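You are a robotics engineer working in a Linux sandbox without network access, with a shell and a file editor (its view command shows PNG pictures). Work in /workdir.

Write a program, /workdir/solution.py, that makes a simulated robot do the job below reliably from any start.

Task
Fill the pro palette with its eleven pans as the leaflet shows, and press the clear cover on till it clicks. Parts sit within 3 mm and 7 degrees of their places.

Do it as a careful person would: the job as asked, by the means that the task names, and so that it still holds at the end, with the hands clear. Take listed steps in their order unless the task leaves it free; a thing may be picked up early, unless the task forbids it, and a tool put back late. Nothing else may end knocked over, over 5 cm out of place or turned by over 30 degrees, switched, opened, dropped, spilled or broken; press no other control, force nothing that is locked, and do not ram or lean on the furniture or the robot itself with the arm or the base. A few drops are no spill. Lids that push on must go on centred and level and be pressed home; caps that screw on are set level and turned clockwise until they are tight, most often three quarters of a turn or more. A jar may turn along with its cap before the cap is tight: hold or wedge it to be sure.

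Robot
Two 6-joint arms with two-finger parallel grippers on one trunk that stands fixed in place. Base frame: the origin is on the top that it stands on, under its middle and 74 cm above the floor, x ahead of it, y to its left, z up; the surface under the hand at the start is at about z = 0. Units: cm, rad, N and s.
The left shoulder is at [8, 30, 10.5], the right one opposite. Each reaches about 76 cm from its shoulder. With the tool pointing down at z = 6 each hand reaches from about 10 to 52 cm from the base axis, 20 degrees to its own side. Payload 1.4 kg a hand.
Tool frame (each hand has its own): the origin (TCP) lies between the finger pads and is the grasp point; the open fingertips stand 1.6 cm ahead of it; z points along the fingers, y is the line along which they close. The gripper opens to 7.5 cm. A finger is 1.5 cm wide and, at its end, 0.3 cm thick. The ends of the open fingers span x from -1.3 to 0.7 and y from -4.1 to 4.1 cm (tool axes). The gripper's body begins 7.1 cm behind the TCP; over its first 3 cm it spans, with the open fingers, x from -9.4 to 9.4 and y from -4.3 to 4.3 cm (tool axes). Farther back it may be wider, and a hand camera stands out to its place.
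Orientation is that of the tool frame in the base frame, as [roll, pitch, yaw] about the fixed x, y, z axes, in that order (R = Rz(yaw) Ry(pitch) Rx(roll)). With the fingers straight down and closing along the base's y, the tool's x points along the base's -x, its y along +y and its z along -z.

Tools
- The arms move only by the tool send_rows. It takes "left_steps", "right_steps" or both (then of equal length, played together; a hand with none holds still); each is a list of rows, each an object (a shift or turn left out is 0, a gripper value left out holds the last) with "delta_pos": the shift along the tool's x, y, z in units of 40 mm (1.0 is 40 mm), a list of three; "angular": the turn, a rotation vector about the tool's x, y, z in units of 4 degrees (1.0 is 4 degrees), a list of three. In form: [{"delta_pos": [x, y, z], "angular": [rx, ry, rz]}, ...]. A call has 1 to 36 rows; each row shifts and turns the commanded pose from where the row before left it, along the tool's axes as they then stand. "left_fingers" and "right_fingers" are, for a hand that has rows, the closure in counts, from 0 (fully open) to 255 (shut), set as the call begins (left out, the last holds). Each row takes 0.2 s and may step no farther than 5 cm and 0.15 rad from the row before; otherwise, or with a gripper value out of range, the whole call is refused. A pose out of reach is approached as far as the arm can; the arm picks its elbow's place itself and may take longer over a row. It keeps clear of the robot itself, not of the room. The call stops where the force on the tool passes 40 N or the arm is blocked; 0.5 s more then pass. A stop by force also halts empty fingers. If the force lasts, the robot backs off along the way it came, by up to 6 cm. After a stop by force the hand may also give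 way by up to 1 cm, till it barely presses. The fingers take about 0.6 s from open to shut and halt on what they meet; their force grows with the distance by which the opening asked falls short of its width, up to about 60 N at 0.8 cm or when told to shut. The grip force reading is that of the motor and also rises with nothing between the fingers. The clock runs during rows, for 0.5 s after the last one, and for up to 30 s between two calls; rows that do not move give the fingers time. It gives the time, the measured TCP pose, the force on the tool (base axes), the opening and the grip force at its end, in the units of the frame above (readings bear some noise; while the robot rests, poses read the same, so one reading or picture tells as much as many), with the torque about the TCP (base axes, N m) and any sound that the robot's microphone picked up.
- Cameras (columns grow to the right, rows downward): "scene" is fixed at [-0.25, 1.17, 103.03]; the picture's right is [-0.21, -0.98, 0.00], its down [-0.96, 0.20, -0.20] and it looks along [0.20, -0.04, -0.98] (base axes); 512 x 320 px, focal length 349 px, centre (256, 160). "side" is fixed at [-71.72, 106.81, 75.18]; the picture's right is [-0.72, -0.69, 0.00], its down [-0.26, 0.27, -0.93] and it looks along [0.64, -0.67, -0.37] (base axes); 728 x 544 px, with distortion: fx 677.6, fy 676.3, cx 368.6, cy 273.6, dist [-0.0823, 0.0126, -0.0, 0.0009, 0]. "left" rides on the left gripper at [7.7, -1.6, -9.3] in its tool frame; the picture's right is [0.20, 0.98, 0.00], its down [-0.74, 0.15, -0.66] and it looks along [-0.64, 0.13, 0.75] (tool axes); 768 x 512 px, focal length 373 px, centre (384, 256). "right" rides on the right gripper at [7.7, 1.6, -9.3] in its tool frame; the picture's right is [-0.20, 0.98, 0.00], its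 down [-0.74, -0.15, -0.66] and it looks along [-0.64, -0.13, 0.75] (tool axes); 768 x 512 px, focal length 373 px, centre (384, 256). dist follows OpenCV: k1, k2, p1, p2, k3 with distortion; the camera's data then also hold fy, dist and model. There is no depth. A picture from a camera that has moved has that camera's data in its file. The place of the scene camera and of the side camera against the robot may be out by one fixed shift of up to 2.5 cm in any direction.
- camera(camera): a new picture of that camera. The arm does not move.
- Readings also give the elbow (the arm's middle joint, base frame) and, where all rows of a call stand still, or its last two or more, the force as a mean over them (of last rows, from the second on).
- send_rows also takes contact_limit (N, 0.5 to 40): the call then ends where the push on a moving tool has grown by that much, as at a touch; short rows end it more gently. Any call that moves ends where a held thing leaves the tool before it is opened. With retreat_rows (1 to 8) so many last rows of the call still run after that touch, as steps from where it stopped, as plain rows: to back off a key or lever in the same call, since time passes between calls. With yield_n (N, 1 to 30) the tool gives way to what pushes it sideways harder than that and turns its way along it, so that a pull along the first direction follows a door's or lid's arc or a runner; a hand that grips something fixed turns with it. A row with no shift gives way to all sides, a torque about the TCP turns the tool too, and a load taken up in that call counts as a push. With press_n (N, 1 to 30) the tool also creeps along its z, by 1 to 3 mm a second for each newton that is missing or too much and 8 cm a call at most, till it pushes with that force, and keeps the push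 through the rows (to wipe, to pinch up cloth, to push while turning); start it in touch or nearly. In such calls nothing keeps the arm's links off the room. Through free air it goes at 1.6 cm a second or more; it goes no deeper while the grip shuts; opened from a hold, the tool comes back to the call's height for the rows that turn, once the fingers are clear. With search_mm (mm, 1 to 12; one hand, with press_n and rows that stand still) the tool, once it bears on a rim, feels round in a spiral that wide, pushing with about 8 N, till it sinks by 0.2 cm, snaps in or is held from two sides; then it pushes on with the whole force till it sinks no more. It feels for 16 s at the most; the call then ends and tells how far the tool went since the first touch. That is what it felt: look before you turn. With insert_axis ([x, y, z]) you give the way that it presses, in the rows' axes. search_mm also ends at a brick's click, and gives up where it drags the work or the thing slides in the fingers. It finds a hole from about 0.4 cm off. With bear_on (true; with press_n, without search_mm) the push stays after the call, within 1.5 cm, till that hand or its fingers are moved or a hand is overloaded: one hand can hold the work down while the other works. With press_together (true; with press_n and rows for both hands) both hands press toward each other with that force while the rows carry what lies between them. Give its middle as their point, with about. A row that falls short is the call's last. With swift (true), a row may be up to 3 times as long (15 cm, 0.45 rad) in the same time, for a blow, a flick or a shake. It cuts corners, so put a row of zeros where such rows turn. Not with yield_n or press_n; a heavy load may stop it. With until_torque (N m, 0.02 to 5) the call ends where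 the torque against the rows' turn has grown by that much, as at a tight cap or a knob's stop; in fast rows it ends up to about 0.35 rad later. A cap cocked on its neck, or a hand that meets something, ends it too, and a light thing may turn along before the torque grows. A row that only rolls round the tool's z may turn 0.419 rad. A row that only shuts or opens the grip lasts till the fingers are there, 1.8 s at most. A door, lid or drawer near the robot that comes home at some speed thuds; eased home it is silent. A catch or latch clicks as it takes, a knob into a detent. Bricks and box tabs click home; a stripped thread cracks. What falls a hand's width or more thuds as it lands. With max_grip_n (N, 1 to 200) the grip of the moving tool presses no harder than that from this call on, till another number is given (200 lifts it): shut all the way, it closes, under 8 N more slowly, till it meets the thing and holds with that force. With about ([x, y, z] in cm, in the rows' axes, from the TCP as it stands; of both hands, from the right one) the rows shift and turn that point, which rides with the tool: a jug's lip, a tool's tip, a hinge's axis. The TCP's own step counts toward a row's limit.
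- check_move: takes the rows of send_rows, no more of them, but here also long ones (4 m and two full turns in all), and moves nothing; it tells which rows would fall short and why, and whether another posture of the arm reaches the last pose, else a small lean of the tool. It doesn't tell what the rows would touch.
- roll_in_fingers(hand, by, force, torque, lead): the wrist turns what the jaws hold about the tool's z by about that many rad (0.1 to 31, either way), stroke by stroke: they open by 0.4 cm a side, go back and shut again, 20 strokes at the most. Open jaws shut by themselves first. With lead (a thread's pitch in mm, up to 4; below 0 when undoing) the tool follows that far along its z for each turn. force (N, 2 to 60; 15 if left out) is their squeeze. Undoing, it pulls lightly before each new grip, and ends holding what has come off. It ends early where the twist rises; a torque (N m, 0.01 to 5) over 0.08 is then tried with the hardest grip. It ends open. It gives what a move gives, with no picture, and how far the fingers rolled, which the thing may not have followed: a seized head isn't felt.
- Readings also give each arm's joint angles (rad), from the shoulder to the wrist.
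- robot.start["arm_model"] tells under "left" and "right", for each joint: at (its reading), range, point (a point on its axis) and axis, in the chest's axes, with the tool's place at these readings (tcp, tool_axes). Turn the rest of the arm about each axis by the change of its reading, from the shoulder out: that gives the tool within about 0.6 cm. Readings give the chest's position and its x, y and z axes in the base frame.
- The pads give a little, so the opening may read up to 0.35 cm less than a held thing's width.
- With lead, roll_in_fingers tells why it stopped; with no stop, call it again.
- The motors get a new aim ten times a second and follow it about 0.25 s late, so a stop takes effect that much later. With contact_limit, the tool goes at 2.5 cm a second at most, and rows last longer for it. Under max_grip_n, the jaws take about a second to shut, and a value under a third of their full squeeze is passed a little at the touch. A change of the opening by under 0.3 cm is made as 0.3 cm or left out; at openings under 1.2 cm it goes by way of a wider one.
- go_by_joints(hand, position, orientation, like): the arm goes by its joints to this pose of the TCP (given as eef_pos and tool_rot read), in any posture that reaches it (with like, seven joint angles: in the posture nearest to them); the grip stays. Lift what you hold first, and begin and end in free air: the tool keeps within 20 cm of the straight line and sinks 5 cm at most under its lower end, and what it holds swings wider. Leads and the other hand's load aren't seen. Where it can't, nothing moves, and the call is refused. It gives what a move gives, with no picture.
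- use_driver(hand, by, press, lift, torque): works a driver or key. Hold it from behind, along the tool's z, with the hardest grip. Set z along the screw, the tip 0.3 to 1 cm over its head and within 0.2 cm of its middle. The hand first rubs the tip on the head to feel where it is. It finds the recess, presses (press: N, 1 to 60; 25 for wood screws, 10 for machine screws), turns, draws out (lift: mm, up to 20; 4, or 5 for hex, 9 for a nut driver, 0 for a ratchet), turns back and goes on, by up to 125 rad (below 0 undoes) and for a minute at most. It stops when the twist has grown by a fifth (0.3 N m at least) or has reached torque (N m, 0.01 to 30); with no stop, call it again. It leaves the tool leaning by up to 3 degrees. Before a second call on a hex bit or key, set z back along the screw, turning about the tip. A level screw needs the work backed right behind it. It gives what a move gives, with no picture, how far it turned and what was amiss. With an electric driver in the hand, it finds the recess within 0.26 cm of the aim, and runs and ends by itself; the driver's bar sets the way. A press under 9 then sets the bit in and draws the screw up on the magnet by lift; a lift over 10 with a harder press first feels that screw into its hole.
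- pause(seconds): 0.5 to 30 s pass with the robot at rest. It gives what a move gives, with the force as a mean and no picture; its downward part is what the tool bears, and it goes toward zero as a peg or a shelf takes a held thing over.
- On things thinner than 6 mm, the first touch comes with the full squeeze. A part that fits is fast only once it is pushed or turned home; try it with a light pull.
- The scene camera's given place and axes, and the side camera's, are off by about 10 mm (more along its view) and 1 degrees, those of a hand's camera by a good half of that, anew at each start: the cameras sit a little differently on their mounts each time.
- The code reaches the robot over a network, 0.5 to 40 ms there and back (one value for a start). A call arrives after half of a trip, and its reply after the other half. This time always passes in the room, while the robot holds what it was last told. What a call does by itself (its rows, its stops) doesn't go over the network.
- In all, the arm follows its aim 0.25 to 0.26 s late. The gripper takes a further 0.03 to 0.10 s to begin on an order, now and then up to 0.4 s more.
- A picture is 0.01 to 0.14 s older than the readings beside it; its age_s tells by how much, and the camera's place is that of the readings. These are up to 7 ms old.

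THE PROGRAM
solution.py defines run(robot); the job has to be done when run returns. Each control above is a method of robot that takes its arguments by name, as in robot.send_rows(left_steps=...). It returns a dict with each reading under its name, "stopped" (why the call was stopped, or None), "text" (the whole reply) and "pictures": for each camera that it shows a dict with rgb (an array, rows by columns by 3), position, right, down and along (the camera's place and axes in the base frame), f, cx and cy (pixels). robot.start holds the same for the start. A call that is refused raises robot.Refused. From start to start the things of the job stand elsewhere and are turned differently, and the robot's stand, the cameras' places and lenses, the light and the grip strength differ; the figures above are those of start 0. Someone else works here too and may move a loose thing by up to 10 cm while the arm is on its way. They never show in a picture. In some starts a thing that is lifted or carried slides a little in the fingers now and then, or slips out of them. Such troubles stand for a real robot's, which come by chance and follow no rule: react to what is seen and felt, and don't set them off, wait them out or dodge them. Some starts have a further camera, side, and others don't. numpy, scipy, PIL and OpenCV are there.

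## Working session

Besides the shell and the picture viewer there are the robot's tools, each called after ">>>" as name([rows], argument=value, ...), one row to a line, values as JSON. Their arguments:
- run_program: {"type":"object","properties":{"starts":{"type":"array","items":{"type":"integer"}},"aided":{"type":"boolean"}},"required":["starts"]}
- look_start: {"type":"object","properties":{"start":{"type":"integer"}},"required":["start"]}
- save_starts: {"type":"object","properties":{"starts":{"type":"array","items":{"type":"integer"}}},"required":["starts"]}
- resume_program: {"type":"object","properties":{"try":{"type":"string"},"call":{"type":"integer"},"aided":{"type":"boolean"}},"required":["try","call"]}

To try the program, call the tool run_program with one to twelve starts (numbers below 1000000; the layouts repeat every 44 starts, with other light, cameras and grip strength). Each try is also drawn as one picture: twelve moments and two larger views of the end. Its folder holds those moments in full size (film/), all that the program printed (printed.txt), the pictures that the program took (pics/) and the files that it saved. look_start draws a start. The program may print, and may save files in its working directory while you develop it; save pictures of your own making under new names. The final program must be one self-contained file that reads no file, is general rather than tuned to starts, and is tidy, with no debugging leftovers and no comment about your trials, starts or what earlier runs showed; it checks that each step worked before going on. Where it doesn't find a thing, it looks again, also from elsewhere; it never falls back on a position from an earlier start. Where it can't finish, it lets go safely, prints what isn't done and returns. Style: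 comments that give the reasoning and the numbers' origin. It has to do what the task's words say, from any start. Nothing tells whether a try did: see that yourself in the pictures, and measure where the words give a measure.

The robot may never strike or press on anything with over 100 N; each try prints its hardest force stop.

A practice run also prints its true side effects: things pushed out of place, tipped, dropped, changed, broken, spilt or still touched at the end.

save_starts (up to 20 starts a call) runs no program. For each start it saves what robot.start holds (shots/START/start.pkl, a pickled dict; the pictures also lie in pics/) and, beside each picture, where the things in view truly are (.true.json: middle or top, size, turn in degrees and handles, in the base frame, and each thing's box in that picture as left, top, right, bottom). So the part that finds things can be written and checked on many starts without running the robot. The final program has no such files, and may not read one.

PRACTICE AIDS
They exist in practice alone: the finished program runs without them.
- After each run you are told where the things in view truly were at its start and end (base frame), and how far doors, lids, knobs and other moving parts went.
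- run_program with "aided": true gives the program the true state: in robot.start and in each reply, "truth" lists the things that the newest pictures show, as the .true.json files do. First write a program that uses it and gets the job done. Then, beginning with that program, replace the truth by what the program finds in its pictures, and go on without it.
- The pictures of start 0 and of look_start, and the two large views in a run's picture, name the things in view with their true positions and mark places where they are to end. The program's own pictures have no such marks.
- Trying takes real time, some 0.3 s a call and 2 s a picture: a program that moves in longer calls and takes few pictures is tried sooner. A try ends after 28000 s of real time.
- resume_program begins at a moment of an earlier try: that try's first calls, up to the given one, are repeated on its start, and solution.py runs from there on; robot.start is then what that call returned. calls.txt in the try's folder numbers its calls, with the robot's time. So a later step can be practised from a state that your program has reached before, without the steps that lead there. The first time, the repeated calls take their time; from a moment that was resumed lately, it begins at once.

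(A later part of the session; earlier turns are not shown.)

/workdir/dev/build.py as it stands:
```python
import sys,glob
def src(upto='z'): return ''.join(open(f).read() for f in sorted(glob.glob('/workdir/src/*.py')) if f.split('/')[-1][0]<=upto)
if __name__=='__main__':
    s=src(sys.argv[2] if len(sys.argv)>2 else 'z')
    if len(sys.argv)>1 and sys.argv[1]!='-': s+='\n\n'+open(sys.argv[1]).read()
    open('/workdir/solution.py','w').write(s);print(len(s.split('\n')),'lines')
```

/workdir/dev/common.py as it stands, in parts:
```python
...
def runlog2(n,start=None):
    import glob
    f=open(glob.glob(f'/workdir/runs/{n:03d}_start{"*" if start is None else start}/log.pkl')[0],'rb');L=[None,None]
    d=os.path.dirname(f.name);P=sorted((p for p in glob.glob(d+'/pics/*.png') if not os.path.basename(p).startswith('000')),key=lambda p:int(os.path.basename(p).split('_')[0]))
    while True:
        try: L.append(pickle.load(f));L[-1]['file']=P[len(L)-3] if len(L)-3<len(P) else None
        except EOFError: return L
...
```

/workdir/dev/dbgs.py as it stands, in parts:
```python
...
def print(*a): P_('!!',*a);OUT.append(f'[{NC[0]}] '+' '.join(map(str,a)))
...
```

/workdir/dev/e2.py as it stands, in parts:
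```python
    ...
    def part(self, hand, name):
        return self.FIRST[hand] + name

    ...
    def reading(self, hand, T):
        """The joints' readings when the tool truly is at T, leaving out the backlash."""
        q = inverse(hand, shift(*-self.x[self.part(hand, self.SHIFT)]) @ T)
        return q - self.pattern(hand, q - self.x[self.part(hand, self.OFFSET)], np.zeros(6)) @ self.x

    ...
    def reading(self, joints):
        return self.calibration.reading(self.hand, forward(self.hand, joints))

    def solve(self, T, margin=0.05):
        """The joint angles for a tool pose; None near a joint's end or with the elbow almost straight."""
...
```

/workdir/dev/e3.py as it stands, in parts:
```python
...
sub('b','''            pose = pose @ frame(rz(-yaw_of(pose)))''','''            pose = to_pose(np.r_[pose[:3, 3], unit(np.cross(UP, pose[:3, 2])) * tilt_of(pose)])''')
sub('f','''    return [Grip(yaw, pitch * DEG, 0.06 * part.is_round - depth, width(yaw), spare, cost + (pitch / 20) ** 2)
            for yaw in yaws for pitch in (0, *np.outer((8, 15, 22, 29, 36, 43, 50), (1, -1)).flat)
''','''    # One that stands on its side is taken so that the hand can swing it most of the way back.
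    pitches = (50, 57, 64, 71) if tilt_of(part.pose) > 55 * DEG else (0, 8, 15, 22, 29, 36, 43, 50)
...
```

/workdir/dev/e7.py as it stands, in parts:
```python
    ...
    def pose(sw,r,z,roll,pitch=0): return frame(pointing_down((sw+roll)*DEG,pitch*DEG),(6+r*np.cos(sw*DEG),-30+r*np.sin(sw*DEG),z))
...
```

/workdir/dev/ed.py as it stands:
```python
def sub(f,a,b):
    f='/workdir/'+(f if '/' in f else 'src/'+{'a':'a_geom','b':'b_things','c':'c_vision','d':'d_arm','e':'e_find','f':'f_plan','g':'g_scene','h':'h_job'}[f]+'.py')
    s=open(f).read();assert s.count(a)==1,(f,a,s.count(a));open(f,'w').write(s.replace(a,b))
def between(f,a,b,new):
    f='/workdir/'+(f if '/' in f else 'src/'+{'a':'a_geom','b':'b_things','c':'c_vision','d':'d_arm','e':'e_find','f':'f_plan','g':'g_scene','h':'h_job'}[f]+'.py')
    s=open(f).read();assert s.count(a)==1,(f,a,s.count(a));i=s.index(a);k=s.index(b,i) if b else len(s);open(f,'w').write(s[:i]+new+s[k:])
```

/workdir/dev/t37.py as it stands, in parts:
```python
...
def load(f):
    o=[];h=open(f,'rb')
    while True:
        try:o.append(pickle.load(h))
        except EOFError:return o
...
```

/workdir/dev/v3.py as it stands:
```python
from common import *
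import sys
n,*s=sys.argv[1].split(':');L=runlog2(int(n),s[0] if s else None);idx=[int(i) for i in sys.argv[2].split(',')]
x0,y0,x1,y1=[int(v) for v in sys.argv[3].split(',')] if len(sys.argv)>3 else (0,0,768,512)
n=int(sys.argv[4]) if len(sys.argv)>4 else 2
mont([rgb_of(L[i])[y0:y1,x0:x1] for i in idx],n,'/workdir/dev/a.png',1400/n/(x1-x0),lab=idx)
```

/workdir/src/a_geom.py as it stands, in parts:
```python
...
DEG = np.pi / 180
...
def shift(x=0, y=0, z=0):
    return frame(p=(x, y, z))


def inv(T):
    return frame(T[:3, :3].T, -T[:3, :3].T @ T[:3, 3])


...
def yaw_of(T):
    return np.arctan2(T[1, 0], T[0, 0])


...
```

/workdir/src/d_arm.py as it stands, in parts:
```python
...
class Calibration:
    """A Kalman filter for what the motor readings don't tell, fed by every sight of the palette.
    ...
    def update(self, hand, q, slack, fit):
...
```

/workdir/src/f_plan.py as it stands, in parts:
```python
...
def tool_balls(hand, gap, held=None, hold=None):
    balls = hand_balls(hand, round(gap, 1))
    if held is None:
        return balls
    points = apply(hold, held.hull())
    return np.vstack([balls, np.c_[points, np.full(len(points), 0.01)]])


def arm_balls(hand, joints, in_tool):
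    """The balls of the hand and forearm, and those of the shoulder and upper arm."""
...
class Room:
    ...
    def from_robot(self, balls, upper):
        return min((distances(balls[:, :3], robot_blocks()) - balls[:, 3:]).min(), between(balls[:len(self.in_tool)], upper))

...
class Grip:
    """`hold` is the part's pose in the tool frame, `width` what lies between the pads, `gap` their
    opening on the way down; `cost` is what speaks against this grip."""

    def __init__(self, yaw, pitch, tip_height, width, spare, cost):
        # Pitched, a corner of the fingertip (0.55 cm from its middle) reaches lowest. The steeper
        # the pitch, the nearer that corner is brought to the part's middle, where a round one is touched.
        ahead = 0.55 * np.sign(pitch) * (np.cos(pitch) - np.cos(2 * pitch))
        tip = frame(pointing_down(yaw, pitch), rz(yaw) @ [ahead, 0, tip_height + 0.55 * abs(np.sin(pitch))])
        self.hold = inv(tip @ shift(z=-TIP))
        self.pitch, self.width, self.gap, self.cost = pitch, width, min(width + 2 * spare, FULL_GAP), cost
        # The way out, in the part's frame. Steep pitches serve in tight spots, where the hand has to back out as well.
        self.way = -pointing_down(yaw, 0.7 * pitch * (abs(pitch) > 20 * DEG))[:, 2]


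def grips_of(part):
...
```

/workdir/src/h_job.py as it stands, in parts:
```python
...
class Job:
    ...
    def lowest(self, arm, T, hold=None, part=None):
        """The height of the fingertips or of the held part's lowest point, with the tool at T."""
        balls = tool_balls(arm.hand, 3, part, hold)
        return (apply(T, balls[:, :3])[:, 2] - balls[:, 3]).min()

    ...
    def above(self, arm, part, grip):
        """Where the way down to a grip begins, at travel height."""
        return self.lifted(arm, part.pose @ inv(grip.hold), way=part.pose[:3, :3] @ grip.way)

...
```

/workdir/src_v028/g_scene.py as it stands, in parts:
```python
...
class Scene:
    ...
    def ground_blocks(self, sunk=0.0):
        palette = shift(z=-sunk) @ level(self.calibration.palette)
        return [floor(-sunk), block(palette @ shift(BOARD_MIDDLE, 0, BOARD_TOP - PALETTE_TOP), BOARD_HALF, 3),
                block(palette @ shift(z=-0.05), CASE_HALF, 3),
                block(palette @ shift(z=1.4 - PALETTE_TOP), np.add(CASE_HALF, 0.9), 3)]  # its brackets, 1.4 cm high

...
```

View /workdir/runs/030_start171/film.png

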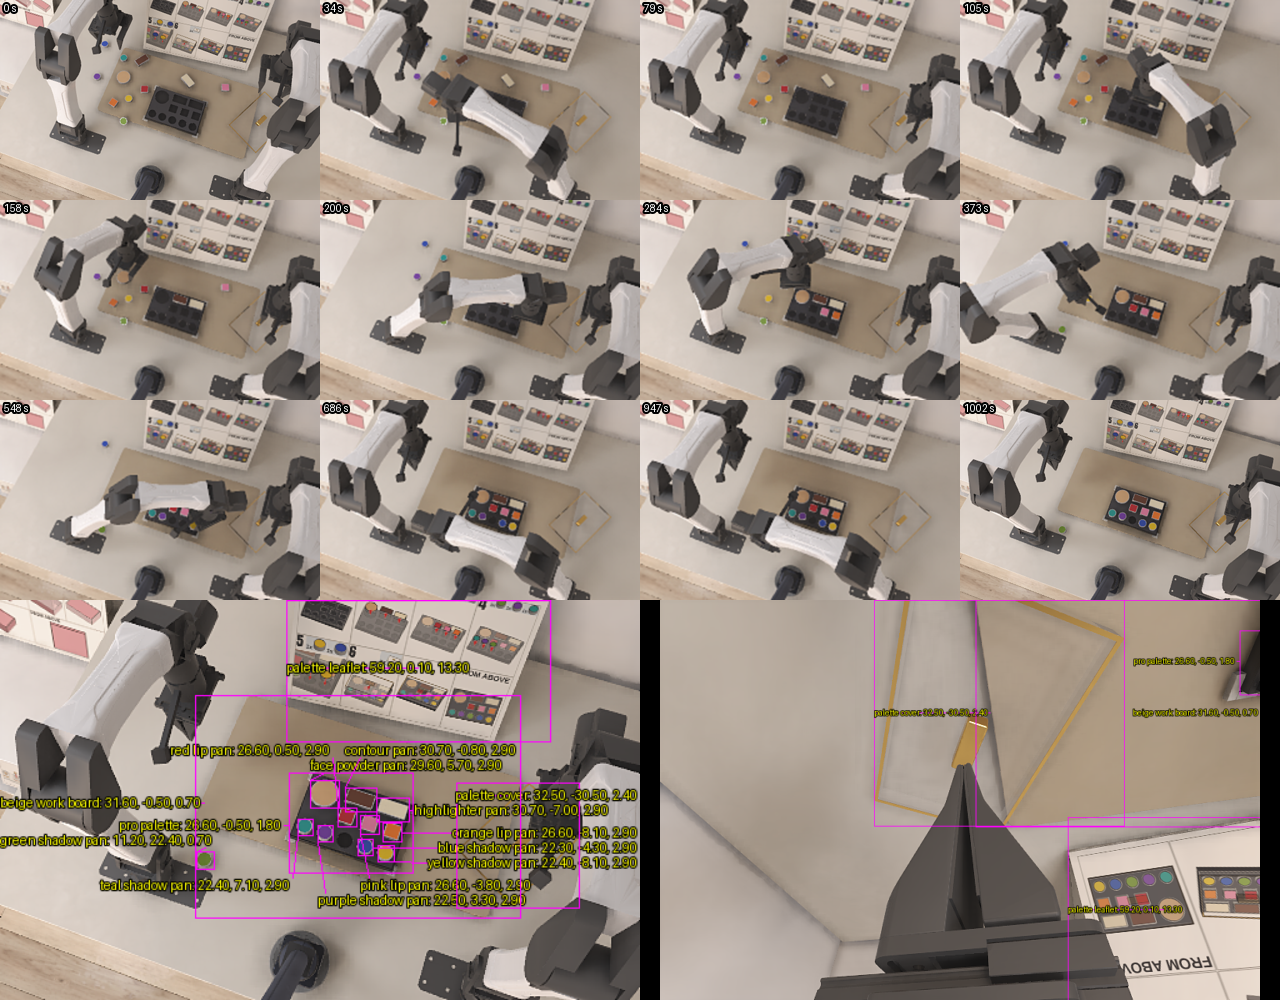

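```bash
cd /workdir/dev && cat rl.py; cat ../src/d_arm.py; ls
```

```text
from build import src
from common import *
import types,sys
exec(src());np.set_printoptions(precision=2,suppress=True,linewidth=170)
def view_of(e):
    cal=Calibration();cal.__dict__.update(pickle.loads(e['cal']))
    arm=types.SimpleNamespace(hand=e['hand'],calibration=cal,q=e['q'],slack=e['slack'],gap=e['gap']);v=View(arm,rgb_of(e))
    sc=Scene(cal);sc.leaflet=e['leaflet']
    for p,s in zip(sc.pans,e['seated']): p.seated=s
    return v,sc
def draw(v,image,mask,edges,T,k=1,im=None,weakest=2):
    im=cv2.resize(np.clip(v.image,0,255).astype(np.uint8),None,fx=k,fy=k,interpolation=cv2.INTER_CUBIC) if im is None else im
    u,n=edges.in_picture(T);keep=visible(mask,u);u,n=u[keep],n[keep]
    o,s=find_edges(image,u,n,edges[keep],2)
    for a,b,c,d in zip(u,n,o,s):
        cv2.circle(im,tuple(np.round(((a+.5)*k-.5)*16).astype(int)),20,(0,255,0) if abs(c)<.8 and d>weakest else (255,0,0) if d>weakest else (0,128,255),-1,cv2.LINE_AA,4)
    return im


# ---------------------------------------------------------------- where the hands truly are

class Calibration:
    """A Kalman filter for what the motor readings don't tell, fed by every sight of the palette.

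    For each arm: a fixed error of each joint, its sag under the arm's weight, its backlash, a
    remainder that changes as the arm moves on, the camera's seat, and a fixed shift of all the
    arm's readings. Then the palette's pose.
    """
    OFFSET, SAG, BACKLASH, REST, MOUNT, SHIFT = np.split(np.arange(33), range(6, 33, 6))
    FIRST = {"left": 0, "right": 33}
    PALETTE = np.arange(66, 72)
    REST_SPREAD = 0.002

    def __init__(self):
        # The hands are 2 to 6 degrees from where they are read, and that sits in the three wrist joints.
        arm = np.r_[[0.008, 0.01, 0.02, 0.045, 0.04, 0.04], [0.003] * 3, [0.006] * 3, [0.003] * 6,
                    [self.REST_SPREAD] * 6, [0.02] * 3, [0.003] * 3, [3.0] * 3]
        self.x = np.zeros(72)
        self.P = np.diag(np.square(np.r_[arm, arm, np.zeros(6)]))
        self.mounts, self.palette_guess = {}, None

    def anchor(self, hand, q):
        """Where an arm stands at first, the shift makes up for the joints' errors: its TCP is read to about 2 mm."""
        H = self.motion(hand, q, np.zeros(6), forward(hand, q)[:3, 3])[:3]
        self.P -= self.P @ H.T @ np.linalg.solve(H @ self.P @ H.T + 0.2 ** 2 * np.eye(3), H @ self.P)

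    def part(self, hand, name):
        return self.FIRST[hand] + name

    def pattern(self, hand, q, slack):
        """The matrix that turns the state into the six joint errors."""
        A = np.zeros((6, len(self.x)))
        for name, factor in ((self.OFFSET, 1), (self.SAG, gravity_torque(hand, q)), (self.BACKLASH, slack), (self.REST, 1)):
            A[range(6), self.part(hand, name)] = factor
        return A

    def motion(self, hand, q, slack, at):
        """The matrix that turns a change of the state into the tool's turn and its shift at this point."""
        A, moved = self.pattern(hand, q, slack), self.part(hand, self.SHIFT)
        H = jacobian(hand, q + A @ self.x, at - self.x[moved]) @ A
        H[range(3), moved] = 1
        return H

    def tool(self, hand, q, slack):
        """Where the tool truly is at these readings."""
        return shift(*self.x[self.part(hand, self.SHIFT)]) @ forward(hand, q + self.pattern(hand, q, slack) @ self.x)

    def reading(self, hand, T):
        """The joints' readings when the tool truly is at T, leaving out the backlash."""
        q = inverse(hand, shift(*-self.x[self.part(hand, self.SHIFT)]) @ T)
        return q - self.pattern(hand, q - self.x[self.part(hand, self.OFFSET)], np.zeros(6)) @ self.x

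    def mount(self, hand):
        return self.mounts[hand] @ to_pose(self.x[self.part(hand, self.MOUNT)])

    @property
    def palette(self):
        return self.palette_guess @ to_pose(self.x[self.PALETTE])

    def place_palette(self, T):
        """Starts the palette anew, lying flat at about this place."""
        self.palette_guess = frame(rz(yaw_of(T)), (T[0, 3], T[1, 3], PALETTE_TOP))
        self.x[self.PALETTE] = self.P[self.PALETTE] = self.P[:, self.PALETTE] = 0
        self.P[self.PALETTE, self.PALETTE] = np.square([5, 5, 0.03, 0.002, 0.002, 0.2])

    def loosen_palette(self, by):
        """The palette may have been pushed this far (cm) over the board."""
        self.P[self.PALETTE, self.PALETTE] += np.square([by, by, 0, 0, 0, by / 10])

    def moved(self, hand, by):
        """The remainder is forgotten as the joints move on."""
        rest, keep = self.part(hand, self.REST), np.exp(-np.abs(by) / 0.3 - 0.03)
        self.x[rest] *= keep
        self.P[rest] *= keep[:, None]
        self.P[:, rest] *= keep
        self.P[rest, rest] += self.REST_SPREAD ** 2 * (1 - keep ** 2)

    def predict(self, hand, q, slack):
        """The palette before the camera, and how that changes with the state."""
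        palette = self.palette
        seen = inv(self.tool(hand, q, slack) @ self.mount(hand)) @ palette
        H = -np.kron(np.eye(2), palette[:3, :3].T) @ self.motion(hand, q, slack, palette[:3, 3])
        back = seen[:3, :3].T
        H[:, self.part(hand, self.MOUNT)] = -np.block([[back, back @ np.cross(np.eye(3), seen[:3, 3]).T],
                                                       [np.zeros((3, 3)), back]])
        H[:, self.PALETTE] = np.eye(6)
        return seen, H

    def surprise(self, hand, q, slack, fit):
        """How many standard deviations a fit lies from what was expected."""
        seen, H = self.predict(hand, q, slack)
        miss = to_vector(inv(seen) @ fit.pose)
        return np.sqrt(abs(miss @ fit.information @ np.linalg.solve(H @ self.P @ H.T @ fit.information + np.eye(6), miss)))

    def update(self, hand, q, slack, fit):
        before = self.x.copy()
        for _ in range(3):
            seen, H = self.predict(hand, q, slack)
            gain = self.P @ H.T @ fit.information @ np.linalg.inv(H @ self.P @ H.T @ fit.information + np.eye(6))
            self.x = before + gain @ (to_vector(inv(seen) @ fit.pose) + H @ (self.x - before))
        self.P -= gain @ H @ self.P
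        self.P = (self.P + self.P.T) / 2


# ---------------------------------------------------------------- moving an arm

# How far each joint stays behind its command (rad) when it moves down and up: its friction.
LAG = np.array([[-7, -19, -18, -12, -13, -14], [5, 14, 13, 11, 11, 13]]) / 1000
BACKLASH = 0.004
FULL_GAP = 7.5


class Setback(Exception):
    """A step didn't work out; it is tried again in another way."""


def row(start, end):
    step = to_vector(inv(start) @ end)
    return {"delta_pos": (step[:3] / 4).tolist(), "angular": (step[3:] / (4 * DEG)).tolist()}


def pieces(start, end, length, turn):
    """Into how many pieces of at most this length and turn the way between two poses falls."""
    step = to_vector(inv(start) @ end)
    return int(max(np.linalg.norm(step[:3]) / length, np.linalg.norm(step[3:]) / turn)) + 1


class Arm:
    """One arm. `q` and `command` are in the motors' terms; all else is where the arm truly is."""

    def __init__(self, robot, hand, calibration):
        self.robot, self.hand, self.calibration = robot, hand, calibration
        self.q, self.slack, self.lag = None, np.zeros(6), LAG.copy()
        self.held, self.hold = None, None  # what the fingers hold, and its pose in the tool frame
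        self.width, self.stretch = 0.0, 1.0  # its width, and a factor that corrects its distance from the camera
        self.command, self.clicked, self.partner = None, False, None
        self.read(robot.start)
        calibration.anchor(hand, self.q)

    def read(self, reply):
        h = self.hand
        pose = frame(Rotation.from_euler("xyz", reply[h + "_tool_rot"]).as_matrix(), reply[h + "_eef_pos"])
        q = np.array(reply[h + "_joint angles"])[[0, 1, 3, 4, 5, 6]]  # the third of the seven never moves
        from_pose = inverse(h, pose)
        if np.abs(from_pose - q).max() < 0.004:
            q = from_pose  # the pose is given to 0.1 mm, which the rounded joint angles would spoil
        if self.q is not None:
            self.slack = np.clip(self.slack + (q - self.q) / BACKLASH, -1, 1)
            self.calibration.moved(h, q - self.q)
        self.q, self.text, self.gap = q, reply["text"], reply[h + "_finger_gap"]
        self.clicked |= any("heard" in line and ("snap" in line or "click" in line) for line in self.text.splitlines())

    @property
    def tool(self):
        return self.calibration.tool(self.hand, self.q, self.slack)

    @property
    def joints(self):
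        return inverse(self.hand, self.tool)

    def reading(self, joints):
        return self.calibration.reading(self.hand, forward(self.hand, joints))

    def solve(self, T, margin=0.05):
        """The joint angles for a tool pose; None near a joint's end or with the elbow almost straight."""
        joints = inverse(self.hand, T)
        if joints[2] < 0.45 + 3 * margin:
            return None
        reading = self.calibration.reading(self.hand, T)
        in_range = (reading > Q_LOW + margin).all() and (reading < Q_HIGH - margin).all()
        return joints if in_range and reading[2] > 0.4 + 3 * margin else None

    def resync(self):
        """Rows count from the commanded pose. Where that isn't known, it is set to the present one."""
        if self.command is None:
            self.command, T = self.q.copy(), forward(self.hand, self.q)
            try:
                self.read(self.robot.go_by_joints(
                    hand=self.hand, position=T[:3, 3].tolist(), like=np.insert(self.q, 2, 0).tolist(),
                    orientation=Rotation.from_matrix(T[:3, :3]).as_euler("xyz").tolist()))
            except self.robot.Refused:
                pass  # the present pose is then the best guess, and the lags that are learnt take up the rest

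    def cut(self, a, b):
        """The way between two joint commands in pieces that a row may have (5 cm, 0.15 rad)."""
        if pieces(forward(self.hand, a), forward(self.hand, b), 4.8, 0.14) == 1:
            return [b]
        return self.cut(a, (a + b) / 2) + self.cut((a + b) / 2, b)

    def send(self, commands, gap=None, **options):
        """Sends joint commands as rows."""
        h, path = self.hand, [self.command]
        if gap is not None:
            options[h + "_fingers"] = int(np.clip(round(255 * (1 - gap / FULL_GAP)), 0, 255))
        for command in commands:
            path += self.cut(path[-1], command)
        for first in range(0, len(path) - 1, 36):
            poses = [forward(h, q) for q in path[first:first + 37]]
            try:
                reply = self.robot.send_rows(**{h + "_steps": [row(a, b) for a, b in zip(poses, poses[1:])]}, **options)
            except self.robot.Refused as why:
                raise Setback(f"a move of the {h} arm was refused: {why}")
            self.read(reply)
            trouble = reply["stopped"] or ("out of reach" in self.text and "a row was out of reach")
            if "commanded pose is now the measured one" in self.text:  # that goes for both arms
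                self.partner.read(reply)
                self.command, self.partner.command = self.q.copy(), None
            elif trouble or "press_n" in options:
                self.command = None
            else:
                self.command = path[first + len(poses) - 1]
            if self.held is not None and self.gap < self.width - 0.6:
                raise Setback(f"the {self.let_go().name} slipped out")
            if trouble and "press_n" not in options:
                raise Setback(f"the {h} arm stopped: {trouble}")

    def follow(self, path, free=True, settle=3, **options):
        """Runs through these joint angles, each command leading its joint by the friction's lag.

        In free air the lag that is left at the end is learnt, so a repeated move comes closer.
        """
        self.resync()
        commands, command, at, slack, way = [], self.command, self.q, self.slack, np.zeros(6)
        backlash = self.calibration.x[self.calibration.part(self.hand, Calibration.BACKLASH)]
        for goal in map(self.reading, path):
            ahead = goal - backlash * slack - at
            moves = np.abs(ahead) > 0.0012
            way, slack = np.where(moves, np.sign(ahead), way), np.where(moves, np.sign(ahead), slack)
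            at = np.where(moves, goal - backlash * slack, at)
            command = np.where(moves, at + np.where(way > 0, self.lag[1], self.lag[0]), command)
            commands.append(command)
        self.send(commands + commands[-1:] * settle, **options)
        if free and np.abs(command - self.q).max() > 0.045:
            self.command = None  # twice what friction explains: the command isn't what it was thought to be
        elif free:
            for j in np.flatnonzero(way):
                k = int(way[j] > 0)
                self.lag[k, j] += 0.4 * (np.clip(command[j] - self.q[j], LAG[k, j] - 0.012, LAG[k, j] + 0.012) - self.lag[k, j])

    def straight(self, start, end, step):
        """The joint angles along a straight move of the tool."""
        count, d = pieces(start, end, step, 0.08), to_vector(inv(start) @ end)
        path = [self.solve(start @ to_pose(d * k / count), -0.02) for k in range(1, count + 1)]
        if any(joints is None for joints in path):
            raise Setback(f"a straight move is out of the {self.hand} arm's reach")
        return path

    def line(self, T, step, **options):
        self.follow(self.straight(self.tool, T, step), **options)

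    def dipped(self, joints, point, z):
        """The joint angles at which the shoulder alone has brought a point of the tool frame to height z."""
        joints = joints.copy()
        for _ in range(2):
            at = apply(forward(self.hand, joints), point)
            joints[1] += (z - at[2]) / jacobian(self.hand, joints, at)[2, 1]
        return joints

    def trim(self, point, target):
        """Corrects the wrist till a dip of the shoulder would take `point` to within 0.4 mm of `target`.

        Joints stick and slip, so each move ends some 0.5 mm off by chance: the fewer move, the better.
        """
        for _ in range(7):
            joints = self.dipped(self.joints, point, target[2])
            miss = (target - apply(forward(self.hand, joints), point))[:2]
            if np.linalg.norm(miss) < 0.04:
                return
            turn = np.linalg.solve(jacobian(self.hand, joints, target)[:2, 3:5], miss)
            self.follow([self.joints + np.r_[0, 0, 0, np.clip(turn, -0.02, 0.02), 0]], settle=2)

    def take(self, part, hold):
        self.held, self.hold, self.stretch = part, hold, 1.0
        self.width = self.gap + 0.13  # the pads give that much

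    def let_go(self):
        """Forgets the held part, which now has to be looked for under the hand."""
        part, self.held = self.held, None
        part.note(self.tool @ self.hold, np.inf)
        return part

    def stay(self, rows, **options):
        """Rows that stand still, while the fingers move or the tool presses."""
        self.resync()
        self.send([self.command] * rows, **options)
a.png
b.png
ba1.pkl
ba1.py
ba2.pkl
ba2.py
build.py
c.png
common.py
ctl.pkl
dbg.py
dbgs.py
e.py
e1.py
e10.py
e11.py
e12.py
e13.py
e14.py
e15.py
e16.py
e2.py
e3.py
e4.py
e5.py
e6.py
e7.py
e8.py
e9.py
ed.py
fing.pkl
fing.py
fing2.py
kf.py
kin.py
lag.py
lib0.py
m0.png
m1.png
m2.png
m3.png
mont.py
mounts.pkl
o1.pkl
o1.txt
o2.pkl
o2.txt
pf.py
pr.sh
q.py
replay.pkl
rl.py
st.py
stand.py
t1.py
t10.py
t11.py
t12.py
t13.py
t14.py
t15.py
t16.py
t17.py
t18.py
t19.py
t19b.py
t2.py
t20.py
t21.py
t22.py
t23.py
t24.py
t25.py
t26.py
t27.py
t28.py
t29.py
t3.py
t30.py
t31.py
t32.py
t33.py
t34.py
t35.py
t36.py
t37.py
t38.py
t39.py
t4.py
t40.py
t41.py
t42.py
t43.py
t44.py
t45.py
t46.py
t47.py
t48.py
t49.py
t5.py
t6.py
t7.py
t8.py
t9.py
truecal.pkl
unused.py
v1.py
v2.py
v3.py
vis0.py
x1.py
x2.py
x3.py
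x4.py
x5.py
x6.py
x7.py
x_common.py
```

```bash
cd /workdir/dev && cat common.py | head -40; cat t49.py | head -40
```

```text
import os,json,pickle,numpy as np
def load(s): return pickle.load(open(f'/workdir/shots/{s}/start.pkl','rb'))
def truth(s):
    T={}
    for c in ['scene','right','left','side']:
        try:
            for t in json.load(open(f'/workdir/shots/{s}/pics/000_{c}.true.json'))['things']: T[t['name']]=t
        except FileNotFoundError: pass
    return T
import cv2
def mont(ims,n,path,scale=1,lab=True):
    ims=[np.ascontiguousarray(i) for i in ims]
    if scale!=1: ims=[cv2.resize(i,None,fx=scale,fy=scale,interpolation=cv2.INTER_AREA if scale<1 else cv2.INTER_CUBIC) for i in ims]
    H=max(i.shape[0] for i in ims);W=max(i.shape[1] for i in ims)
    ims=[np.pad(i,((0,H-i.shape[0]),(0,W-i.shape[1]),(0,0))) for i in ims]
    if lab:
        for k,i in enumerate(ims): cv2.putText(i,str(k if lab is True else lab[k]),(5,20),0,0.6,(255,0,0),2)
    ims+=[ims[0]*0]*(-len(ims)%n)
    cv2.imwrite(path,np.vstack([np.hstack(ims[i:i+n]) for i in range(0,len(ims),n)])[:,:,::-1])
def runlog(n):
    import glob
    return pickle.load(open(glob.glob(f'/workdir/runs/{n:03d}_*/log.pkl')[0],'rb'))
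def runlog2(n,start=None):
    import glob
    f=open(glob.glob(f'/workdir/runs/{n:03d}_start{"*" if start is None else start}/log.pkl')[0],'rb');L=[None,None]
    d=os.path.dirname(f.name);P=sorted((p for p in glob.glob(d+'/pics/*.png') if not os.path.basename(p).startswith('000')),key=lambda p:int(os.path.basename(p).split('_')[0]))
    while True:
        try: L.append(pickle.load(f));L[-1]['file']=P[len(L)-3] if len(L)-3<len(P) else None
        except EOFError: return L
def rgb_of(e): return cv2.imread(e['file'])[:,:,::-1].copy()
from t48 import *
M=mod('src')
def S(off=(.008,.01,.02,.045,.04,.04),sag=(.003,)*3+(.006,)*3,back=.003,mean=None,mount=(.02,.003),rest=.002,sh=3.):
    def f(c):
        arm=np.r_[off,sag,[back]*6,[rest]*6,[mount[0]]*3,[mount[1]]*3,[sh]*3];c.P=np.diag(np.square(np.r_[arm,arm,np.zeros(6)]));c.REST_SPREAD=rest
        if mean is not None:
            for h in ('left','right'): c.x[c.part(h,c.SAG)]=mean
    return f
ev('base',M,S())
ev('off small',M,S(off=(.005,.005,.008,.045,.04,.04)))
ev('off big',M,S(off=(.02,.025,.025,.045,.04,.04)))
ev('sag small',M,S(sag=(.002,)*3+(.005,)*3))
ev('sag big',M,S(sag=(.005,)*3+(.01,)*3))
ev('back 2',M,S(back=.002));ev('back 5',M,S(back=.005))
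ev('rest 1.4',M,S(rest=.0014));ev('rest 3',M,S(rest=.003))
ev('mount',M,S(mount=(.04,.005)))
ev('mount',M,S(mount=(.01,.002)))
# mean state at the end
X=[]
for D in R.values():
    keep=[];replay(M,D,lambda c:keep.append(c));c=keep[0]
    n={h:sum(1 for e in D['looks'] if e['hand']==h and e['fit']) for h in ('left','right')};h=max(n,key=n.get);X.append(c.x[c.FIRST[h]:][:33])
X=np.array(X)*1000;print(X.mean(0)[:30].reshape(5,6),X.mean(0)[30:]);print(X.std(0)[:30].reshape(5,6))
```

```bash
cd /workdir/dev && cat > t50.py <<'E'
from rl import *
L=runlog2(30,171);e=L[-1]
cal=Calibration();cal.__dict__.update(pickle.loads(e['cal']))
class R: 
    start=load(0)
    class Refused(Exception): pass
job=Job(R());job.calibration.__dict__.update(cal.__dict__);job.scene.leaflet=e['leaflet']
for p in job.scene.pans: p.seated=p.name!='green shadow pan'
g=job.scene.pans[6]
def best(pos,part=g):
    part.pose=shift(*pos);out=[]
    for arm in job.arms:
        b=(-9,)
        for grip in grips_of(part):
            T=part.pose@inv(grip.hold);j=arm.solve(T)
            if j is None: continue
            room=job.room(arm,tool_balls(arm.hand,grip.gap),job.scene.ground_blocks(.3))
            top=job.above(arm,part,grip)
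            path=[arm.solve(T+t*(top-T)) for t in (0,.12,.3,.6,1)]
            if any(p is None for p in path): continue
            c=min(map(room.clearance,path))
            balls,up=arm_balls(arm.hand,j,room.in_tool)
            if c>b[0]: b=(c,grip.pitch/DEG,grip.gap,yaw_of(T)/DEG,room.from_robot(balls,up),room.from_robot(*arm_balls(arm.hand,arm.reading(j),room.in_tool)))
        out.append(np.round(b,2))
    return out
if __name__=='__main__':
    for pos in [(10.96,23,1.3),(11.2,22.4,1.4),(11.6,22.4,1.4),(12,22.4,1.4),(12,26,1.4),(12,30,1.4),(13,30,1.4),(15,30,1.4),(6,17.5,1.4),(9,18.5,1.4),(7.2,0,1.4),(5,5,1.4)]: print(pos,*best(pos))
E
python t50.py; cd ../runs/030_start171; sed -n 84,92p dbg.txt
```

```text
(10.96, 23, 1.3) [ -0.59 -22.     3.3  180.    -0.23  -0.09] [ -1.89 -50.     3.3  150.    -1.04  -1.39]
(11.2, 22.4, 1.4) [ -0.21  -8.     4.4  165.     0.24   0.29] [ -1.56 -50.     3.3  150.    -0.59  -1.06]
(11.6, 22.4, 1.4) [  0.15  -8.     4.4  165.     0.58   0.65] [ -1.18 -43.     3.3  150.    -0.19  -0.68]
(12, 22.4, 1.4) [  0.46 -15.     4.4  165.     0.92   0.96] [ -0.77 -43.     3.3  150.     0.18  -0.27]
(12, 26, 1.4) [  0.32 -36.     3.3  180.     0.33   0.82] [ -1.78  50.     3.6  -45.    -0.58  -1.28]
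(12, 30, 1.4) [  -0.72  -36.      3.3  -150.     -0.72   -0.16] [ -4.88  50.     3.3  -45.    -0.45  -1.13]
(13, 30, 1.4) [   0.02  -36.      3.3  -150.      0.02    0.81] [ -4.1   50.     3.3  -45.     0.54  -0.11]
(15, 30, 1.4) [   1.3   -36.      3.3  -150.      1.58    2.35] [ -3.4   50.     3.6  -60.     2.07   1.56]
(6, 17.5, 1.4) [ -0.31 -29.     4.4  105.     0.08   0.19] [  -1.27   29.      4.4  -105.     -0.83   -0.77]
(9, 18.5, 1.4) [  0.16  -8.     4.4  135.     0.28   0.66] [ -0.91  50.     4.4  -60.     0.34  -0.41]
(7.2, 0, 1.4) [  1.28 -22.     3.3  180.     1.35   2.08] [   0.42  -29.      4.4  -165.      0.84    0.92]
(5, 5, 1.4) [   1.23  -22.      3.3  -135.      1.23    2.13] [   0.27  -15.      3.3  -150.      0.52    0.79]
[154] look 44 l [26.5  0.6  6.9] pal 0.80/333 s2.2 corr 0.06 0.1 
[154]    home red lip pan True 0.05 -0.05 0.3 0.3
[154] grip green shadow pan at [16.6 16.3  1.6] tilt 27 left pitch 0 gap 4.4 cost 0.0 direct cpu 19
[156] look 45 l [13.9 16.2  7.1] pal 0.91/378 s5.0 corr 0.21 0.4 
[156] no grip green shadow pan [11.14 22.6   1.61]
[158] look 46 l [20.2 16.  12.8]  - 
[158] no grip green shadow pan [10.96 23.    1.15]
[158] no grip green shadow pan [10.96 23.    1.15]
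[158] !! Setback: the green shadow pan can't be gripped where it lies
```

```bash
cd /workdir/dev && cp -r ../src ../src_v030 && cat > e17.py <<'E'
from ed import *
sub('f','''    opening on the way down; `cost` is what speaks against this grip."""

    def __init__(self, yaw, pitch, tip_height, width, spare, cost):
        # Pitched, a corner of the fingertip (0.55 cm from its middle) reaches lowest. The steeper
        # the pitch, the nearer that corner is brought to the part's middle, where a round one is touched.
        ahead = 0.55 * np.sign(pitch) * (np.cos(pitch) - np.cos(2 * pitch))
''','''    opening on the way down; `cost` is what speaks against this grip. The fingers stop `short` of the middle."""

    def __init__(self, yaw, pitch, tip_height, width, spare, cost, short=0.0):
        # Pitched, a corner of the fingertip (0.55 cm from its middle) reaches lowest. The steeper
        # the pitch, the nearer that corner is brought to the part's middle, where a round one is touched.
        ahead = np.sign(pitch) * (0.55 * (np.cos(pitch) - np.cos(2 * pitch)) - short)
''')
sub('f','''    return [Grip(yaw, pitch * DEG, 0.06 * part.is_round - depth, width(yaw), spare, cost + (pitch / 20) ** 2)
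            for yaw in yaws for pitch in np.unique(np.outer(pitches, (1, -1)))
            for depth, spare, cost in ((0.65, 0.8, 0), (0.65, 0.4, 0.5), (0.45, 0.25, 2))]''',
'''    # Right by the robot's own body the fingers can't get to a pan's middle. With the pads' edge 4 mm
    # short of it, a round wall meets them at 17 degrees, which friction still holds.
    kinds = ((0.65, 0.8, 0, 0), (0.65, 0.4, 0.5, 0), (0.45, 0.25, 2, 0), (0.75, 0.4, 9, 0.5), (0.75, 0.4, 14, 0.95))
    return [Grip(yaw, pitch * DEG, 0.06 * part.is_round - depth, width(yaw), spare, cost + (pitch / 20) ** 2, short)
            for yaw in yaws for pitch in np.unique(np.outer(pitches, (1, -1))) for depth, spare, cost, short in kinds]''')
E
python e17.py && python t50.py
```

```text
(10.96, 23, 1.3) [  0.34 -22.     3.6  180.     0.72   0.84] [ -1.07 -43.     3.6  150.    -0.09  -0.57]
(11.2, 22.4, 1.4) [  0.62 -15.     3.6  165.     1.05   1.12] [ -0.69 -43.     3.6  150.     0.39  -0.19]
(11.6, 22.4, 1.4) [  0.98 -22.     3.6  180.     1.36   1.5 ] [ -0.31 -43.     3.6  150.     0.74   0.2 ]
(12, 22.4, 1.4) [  0.99 -29.     3.6  180.     1.72   1.86] [ -0.31 -43.     3.6  150.     1.11   0.6 ]
(12, 26, 1.4) [  0.69 -36.     3.6  180.     0.69   1.35] [ -1.09  50.     3.6  -45.     0.08  -0.59]
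(12, 30, 1.4) [  -0.37  -36.      3.6  -135.      0.07    0.13] [ -3.99  50.     3.6  -45.     0.08  -0.56]
(13, 30, 1.4) [   0.63  -36.      3.6  -135.      0.88    1.13] [ -3.23  50.     3.6  -45.     1.08   0.46]
(15, 30, 1.4) [   1.3   -36.      3.3  -150.      1.58    2.35] [ -2.57  50.     3.6  -60.     2.54   2.04]
(6, 17.5, 1.4) [  0.41 -29.     3.6  105.     0.96   0.91] [ -0.59  50.     3.6  -75.     0.83  -0.09]
(9, 18.5, 1.4) [  0.85 -15.     3.6  135.     1.11   1.35] [ -0.25  50.     3.6  -60.     1.11   0.25]
(7.2, 0, 1.4) [  1.28 -22.     3.3  180.     1.35   2.08] [   0.98  -22.      3.6  -165.      1.82    1.71]
(5, 5, 1.4) [   1.23  -22.      3.3  -135.      1.23    2.13] [   0.98  -22.      3.6  -150.      1.69    1.65]
```

```bash
cd /workdir/dev && cat > e17.py <<'E'
from ed import *
sub('f','''(0.75, 0.4, 9, 0.5), (0.75, 0.4, 14, 0.95))''','''(1.0, 0.4, 9, 0.5), (1.0, 0.4, 14, 0.95))''')
sub('f','''    # short of it, a round wall meets them at 17 degrees, which friction still holds.''','''    # short of it, a round wall meets them at 17 degrees, which friction holds while the pan is moved away.''')
E
python e17.py && python t50.py | head -7 && python build.py dbg.py; cd ../runs; for s in 167 178; do grep -B12 "fingers missed" 030_start$s/dbg.txt | cut -c1-170; echo; done
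```

```text
(10.96, 23, 1.3) [  0.34 -22.     3.6  180.     0.72   0.84] [ -1.07 -43.     3.6  150.    -0.09  -0.57]
(11.2, 22.4, 1.4) [  0.62 -15.     3.6  165.     1.05   1.12] [ -0.69 -43.     3.6  150.     0.39  -0.19]
(11.6, 22.4, 1.4) [  0.74 -29.     3.6  180.     1.32   1.46] [ -0.56 -43.     3.6  150.     0.74   0.2 ]
(12, 22.4, 1.4) [  0.74 -29.     3.6  180.     1.27   1.41] [ -0.56 -43.     3.6  150.     0.66   0.15]
(12, 26, 1.4) [   0.67  -36.      3.6  -165.      1.08    1.17] [ -1.09  50.     3.6  -45.     0.08  -0.59]
(12, 30, 1.4) [  -0.37  -36.      3.6  -135.     -0.01    0.13] [ -4.01  50.     3.6  -45.     0.08  -0.56]
(13, 30, 1.4) [   0.63  -36.      3.6  -135.      0.8     1.13] [ -3.24  50.     3.6  -45.     1.08   0.46]
2106 lines
[113]    home face powder pan True 0.03 -0.03 0.2 0.0
[113] grip orange lip pan at [19.1 26.4  1.7] tilt 0 left pitch 0 gap 4.4 cost 0.0 relay cpu 18
[115] look 34 l [19.2 26.5  7.1]  - 
[118] look 35 l [19.3 26.3  2.1]  - 
[118]       pre orange lip pan expect 0.75 seen 0.79 match 1.00 d [ 0.07 -0.11 -0.04] x 0.02 y -0.11 tilt 0.9
[119]       shut gap 2.72
[122] look 36 l [11.2 -7.5  7.3] pal 0.91/425 s2.0 corr 0.15 0.3 held d 0.05 2.1 depth 0.78 aside 18.51 up 2.86 tilt 1.9 turn 0.0
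[126] grip orange lip pan at [11.4 -7.6  1.4] tilt 0 right pitch 0 gap 4.4 cost 0.0 direct cpu 19
[129] look 37 r [11.2 -7.6  7.1] pal 0.93/242 s1.4 corr 0.05 0.1 
[132] look 38 r [11.3 -7.5  2.3] pal 0.98/138 s3.8 corr 0.08 0.2 
[132]       pre orange lip pan expect 0.68 NOT SEEN
[133]       shut gap 0.00
[133] !! Setback: the fingers missed the orange lip pan

[41]    home highlighter pan True 0.05 0.03 0.7 0.4
[41] grip contour pan at [32.  23.4  1.3] tilt 0 left pitch 0 gap 6.8 cost 0.0 relay cpu 14
[44] look 16 l [32.1 23.3  6.7]  - 
[47] look 17 l [31.2 23.6  1.9]  - 
[47]       pre contour pan expect 0.52 seen 0.58 match 1.00 d [-0.04 -0.18 -0.04] x -0.05 y -0.18 tilt 1.5
[48]       shut gap 5.12
[51] look 18 l [11.3 -6.4  7.8] pal 0.93/309 s3.0 corr 0.23 0.5 held d 0.06 0.7 depth 0.62 aside 21.68 up 3.26 tilt 1.2 turn 89.4
[55] grip contour pan at [11.7 -6.6  1.4] tilt 0 right pitch 0 gap 6.8 cost 0.0 direct cpu 15
[58] look 19 r [11.7 -6.9  6.8] pal 0.90/83 s3.8 corr 0.32 0.6 
[61] look 20 r [12.2 -6.5  2.3]  - 
[61]       pre contour pan expect 0.72 NOT SEEN
[62]       shut gap 0.00
[62] !! Setback: the fingers missed the contour pan
```

>>> run_program(starts=[171], aided=true)

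```text
start 171: the program ran to its end; ended at 809 s after 458 calls; force stops 0; side effects: none; picture: runs/031_start171/film.png
truly, at the start (base frame, cm): face powder pan middle [32.7, 22.5, 1.5], turned 48.0 degrees; contour pan middle [41.9, 18.4, 1.5], turned 144.0 degrees; highlighter pan middle [39.4, -1.2, 1.5], turned 55.0 degrees; red lip pan middle [30.7, 13.2, 1.5], turned -163.0 degrees; pink lip pan middle [41.3, -15.4, 1.5], turned -73.0 degrees; orange lip pan middle [21.9, 22.3, 1.5], turned -103.0 degrees; teal shadow pan middle [40.4, 25.5, 1.5], turned -123.0 degrees; purple shadow pan middle [29.8, 32.5, 0.7], turned 93.0 degrees; green shadow pan middle [16.8, 16.2, 1.2], turned 126.0 degrees; blue shadow pan middle [44.2, 35.2, 0.7], turned -89.0 degrees; yellow shadow pan middle [25.2, 17.5, 1.5], turned -162.0 degrees; palette cover middle [32.5, -30.5, 2.4], turned -29.0 degrees; beige work board middle [31.6, -0.5, 0.7], turned -90.0 degrees; pro palette middle [26.6, -0.5, 1.8], turned -90.0 degrees; palette leaflet middle [59.2, 0.1, 13.3], turned -85.0 degrees; press bed middle [39.6, 29.3, -28.9], turned -90.0 degrees
truly, at the end (base frame, cm): face powder pan middle [29.6, 5.9, 2.9], turned 18.0 degrees; contour pan middle [30.8, -0.7, 2.9], turned -90.0 degrees; highlighter pan middle [30.7, -6.9, 2.9], turned 90.0 degrees; red lip pan middle [26.7, 0.5, 2.9], turned -180.0 degrees; pink lip pan middle [26.6, -3.8, 2.9], turned 0.0 degrees; orange lip pan middle [26.6, -8.1, 2.9], turned 90.0 degrees; teal shadow pan middle [22.5, 7.1, 2.9], turned -155.0 degrees; purple shadow pan middle [22.4, 3.3, 2.9], turned 33.0 degrees; green shadow pan middle [22.5, -0.5, 2.9], turned -157.0 degrees; blue shadow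 pan middle [22.4, -4.3, 2.9], turned -164.0 degrees; yellow shadow pan middle [22.4, -8.1, 2.9], turned -177.0 degrees; palette cover middle [26.6, -0.5, 3.9], turned -90.0 degrees; pro palette middle [26.6, -0.5, 1.8], turned -90.0 degrees; beige work board middle [31.6, -0.5, 0.7], turned -90.0 degrees; palette leaflet middle [59.2, 0.1, 13.3], turned -85.0 degrees
[256] Setback: the teal shadow pan didn't go into its seat
[332] Setback: the teal shadow pan didn't go into its seat
[458] The palette is filled and its cover has clicked on.
[458] cpu 42 pictures 116
```

```bash
cd /workdir/runs; grep -A14 "grip green" 031_start171/dbg.txt | cut -c1-170 | head -50; echo; grep -B30 -m1 "didn't go" 031_start171/dbg.txt | cut -c1-170; echo; grep -A6 "fingers missed" 030_start167/dbg.txt 030_start178/dbg.txt | cut -c1-150; cd ../dev; python v3.py 30:167 37,38; cp a.png b.png;  python v3.py 30:178 19,20
```

```text
[169] grip green shadow pan at [16.5 16.3  2. ] tilt 26 left pitch 0 gap 4.4 cost 0.0 direct cpu 19
[171] look 49 l [13.8 16.7  7.2] pal 0.91/491 s4.0 corr 0.18 0.4 
[174] look 50 l [16.  16.5  2.8] pal 0.88/427 s3.0 corr 0.16 0.3 
[174]       pre green shadow pan expect 0.59 seen 0.66 match 1.00 d [ 0.04 -0.04 -0.07] x -0.03 y 0.09 tilt 1.0
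[175]       shut gap 2.68
[178] look 51 l [22.5 -0.6  7.6] pal 0.91/317 s4.0 corr 0.11 0.3 held d 0.09 0.9 depth 0.74 aside 0.11 up 3.33 tilt 1.2 turn 0.0
[180] look 52 l [22.5 -0.7  5.5] pal 0.94/301 s3.1 corr 0.07 0.1 held d 0.01 0.3 depth 0.75 aside 0.18 up 1.23 tilt 1.1 turn 0.0
[184]       trim 3 miss mm [-0.   0.1] height 0.18
[185]       entered green shadow pan aside 0.05 up 0.00 stretch 1.000
[188] look 53 l [22.4 -0.6  6.4] pal 0.83/348 s3.8 corr 0.13 0.2 
[188]    home green shadow pan True 0.02 0.08 0.4 0.0
[188] grip purple shadow pan at [30.  32.6  1.3] tilt 0 left pitch 0 gap 4.4 cost 0.0 direct cpu 22
[190] look 54 l [30.  32.7  6.9]  - 
[193] look 55 l [30.  32.7  2.1]  - 
[193]       pre purple shadow pan expect 0.59 seen 0.70 match 1.00 d [ 0.09 -0.06 -0.1 ] x 0.14 y -0.00 tilt 0.9

[203]       trim 3 miss mm [-0.1 -0.2] height 0.16
[204]       entered purple shadow pan aside 0.09 up 0.05 stretch 1.000
[207] look 58 l [22.2  3.3  6.9] pal 0.74/315 s3.0 corr 0.06 0.2 
[207]    home purple shadow pan True 0.06 0.02 0.2 0.0
[207] grip teal shadow pan at [40.6 25.6  2.2] tilt 0 left pitch 0 gap 4.4 cost 0.0 direct cpu 23
[209] look 59 l [40.5 25.9  6.9]  - 
[212] look 60 l [40.4 25.6  2.7]  - 
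[212]       pre teal shadow pan expect 0.52 seen 0.57 match 1.00 d [ 0.06  0.06 -0.05] x -0.05 y 0.02 tilt 1.0
[213]       shut gap 2.68
[216] look 61 l [22.2  7.3  7.8] pal 0.79/281 s5.5 corr 0.24 0.2 held d 0.18 0.8 depth 0.74 aside 0.28 up 3.50 tilt 1.1 turn 0.0
[218] look 62 l [22.4  7.1  5.4] pal 0.79/248 s4.6 corr 0.15 0.2 held d 0.01 0.1 depth 0.74 aside 0.13 up 1.09 tilt 0.7 turn 0.0
[226]       trim 7 miss mm [-0.2  0.4] height 0.28
[227]       entered teal shadow pan aside 0.16 up 0.16 stretch 1.000
[228] look 63 l [22.2  7.4  4.5] pal 0.79/229 s3.3 corr 0.11 0.2 held d 0.00 0.3 depth 0.74 aside 0.32 up 0.21 tilt 1.0 turn 0.0
[231] look 64 l [22.4  7.1  5.3] pal 0.80/238 s2.7 corr 0.06 0.1 held d 0.02 0.3 depth 0.73 aside 0.08 up 0.93 tilt 1.2 turn 0.0
[233]       trim 2 miss mm [0.  0.4] height 0.32
[234]       entered teal shadow pan aside 0.12 up 0.72 stretch 1.000
[235] look 65 l [22.4  7.1  5.1] pal 0.83/230 s3.3 corr 0.05 0.1 held d 0.01 0.5 depth 0.72 aside 0.09 up 0.77 tilt 1.3 turn 0.0
[238] look 66 l [22.4  7.   5.2] pal 0.81/239 s2.6 corr 0.04 0.1 held d 0.14 0.2 depth 0.74 aside 0.19 up 0.78 tilt 1.0 turn 0.0
[239]       trim 1 miss mm [0. 0.] height 0.18
[240]       entered teal shadow pan aside 0.12 up 0.66 stretch 1.012
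[241] look 67 l [22.3  7.1  5.1] pal 0.82/229 s2.5 corr 0.06 0.1 held d 0.02 0.3 depth 0.73 aside 0.03 up 0.63 tilt 0.6 turn 0.0
[244] look 68 l [22.4  7.   5.3] pal 0.81/237 s2.6 corr 0.05 0.0 held d 0.06 0.1 depth 0.72 aside 0.22 up 0.78 tilt 0.8 turn 0.0
[248]       trim 4 miss mm [-0.2 -0.1] height 0.16
[249]       entered teal shadow pan aside 0.10 up 0.55 stretch 1.017
[250] look 69 l [22.2  7.1  5.1] pal 0.82/226 s2.4 corr 0.06 0.1 held d 0.01 0.2 depth 0.73 aside 0.03 up 0.59 tilt 0.5 turn 0.0
[253] look 70 l [22.3  7.1  5.5] pal 0.81/240 s2.5 corr 0.03 0.0 held d 0.01 0.1 depth 0.74 aside 0.10 up 1.01 tilt 0.9 turn 0.0
[253]       trim 0 miss mm [-0.3  0.1] height 0.41
[254]       entered teal shadow pan aside 0.08 up 0.60 stretch 1.018
[255] look 71 l [22.2  7.1  5.1] pal 0.84/226 s2.3 corr 0.05 0.1 held d 0.00 0.2 depth 0.74 aside 0.04 up 0.57 tilt 0.3 turn 0.0
[256] !! Setback: the teal shadow pan didn't go into its seat

030_start167/dbg.txt:[133] !! Setback: the fingers missed the orange lip pan
030_start167/dbg.txt-[135] grip orange lip pan at [11.4 -7.5  1.5] tilt 0 right pitch -8 gap 4.4 cost 0.2 direct cpu 19
030_start167/dbg.txt-[137] look 39 r [11.5 -7.6  6.8] pal 0.93/134 s1.8 corr 0.08 0.2 
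030_start167/dbg.txt-[137] grip orange lip pan at [9.4 0.6 1.6] tilt 0 right pitch 8 gap 3.6 cost 0.7 direct cpu 20
030_start167/dbg.txt-[139] look 40 r [9.4 0.4 6.8]  - 
030_start167/dbg.txt-[142] look 41 r [9.2 0.6 2.6]  - 
030_start167/dbg.txt-[142]       pre orange lip pan expect 0.53 seen 0.64 match 1.00 d [ 0.09 -0.04 -0.13] x 0.06 y -0.07 tilt 1.8
--
030_start178/dbg.txt:[62] !! Setback: the fingers missed the contour pan
030_start178/dbg.txt-[64] grip contour pan at [12.2 -6.6  1.6] tilt 0 right pitch -8 gap 4.4 cost 0.2 direct cpu 16
030_start178/dbg.txt-[66] look 21 r [12.5 -6.5  6.8] pal 0.94/140 s3.6 corr 0.14 0.6 
030_start178/dbg.txt-[66] grip contour pan at [ 11.6 -15.2   1.7] tilt 0 right pitch -8 gap 4.4 cost 0.2 direct cpu 17
030_start178/dbg.txt-[68] look 22 r [ 11.9 -15.2   6.7] pal 0.93/136 s3.0 corr 0.09 0.2 
030_start178/dbg.txt-[71] look 23 r [ 11.9 -15.3   2.3]  - 
030_start178/dbg.txt-[71]       pre contour pan expect 0.81 seen 0.83 match 1.00 d [ 0.05  0.06 -0.03] x 0.17 y 0.07 tilt 0.9
```

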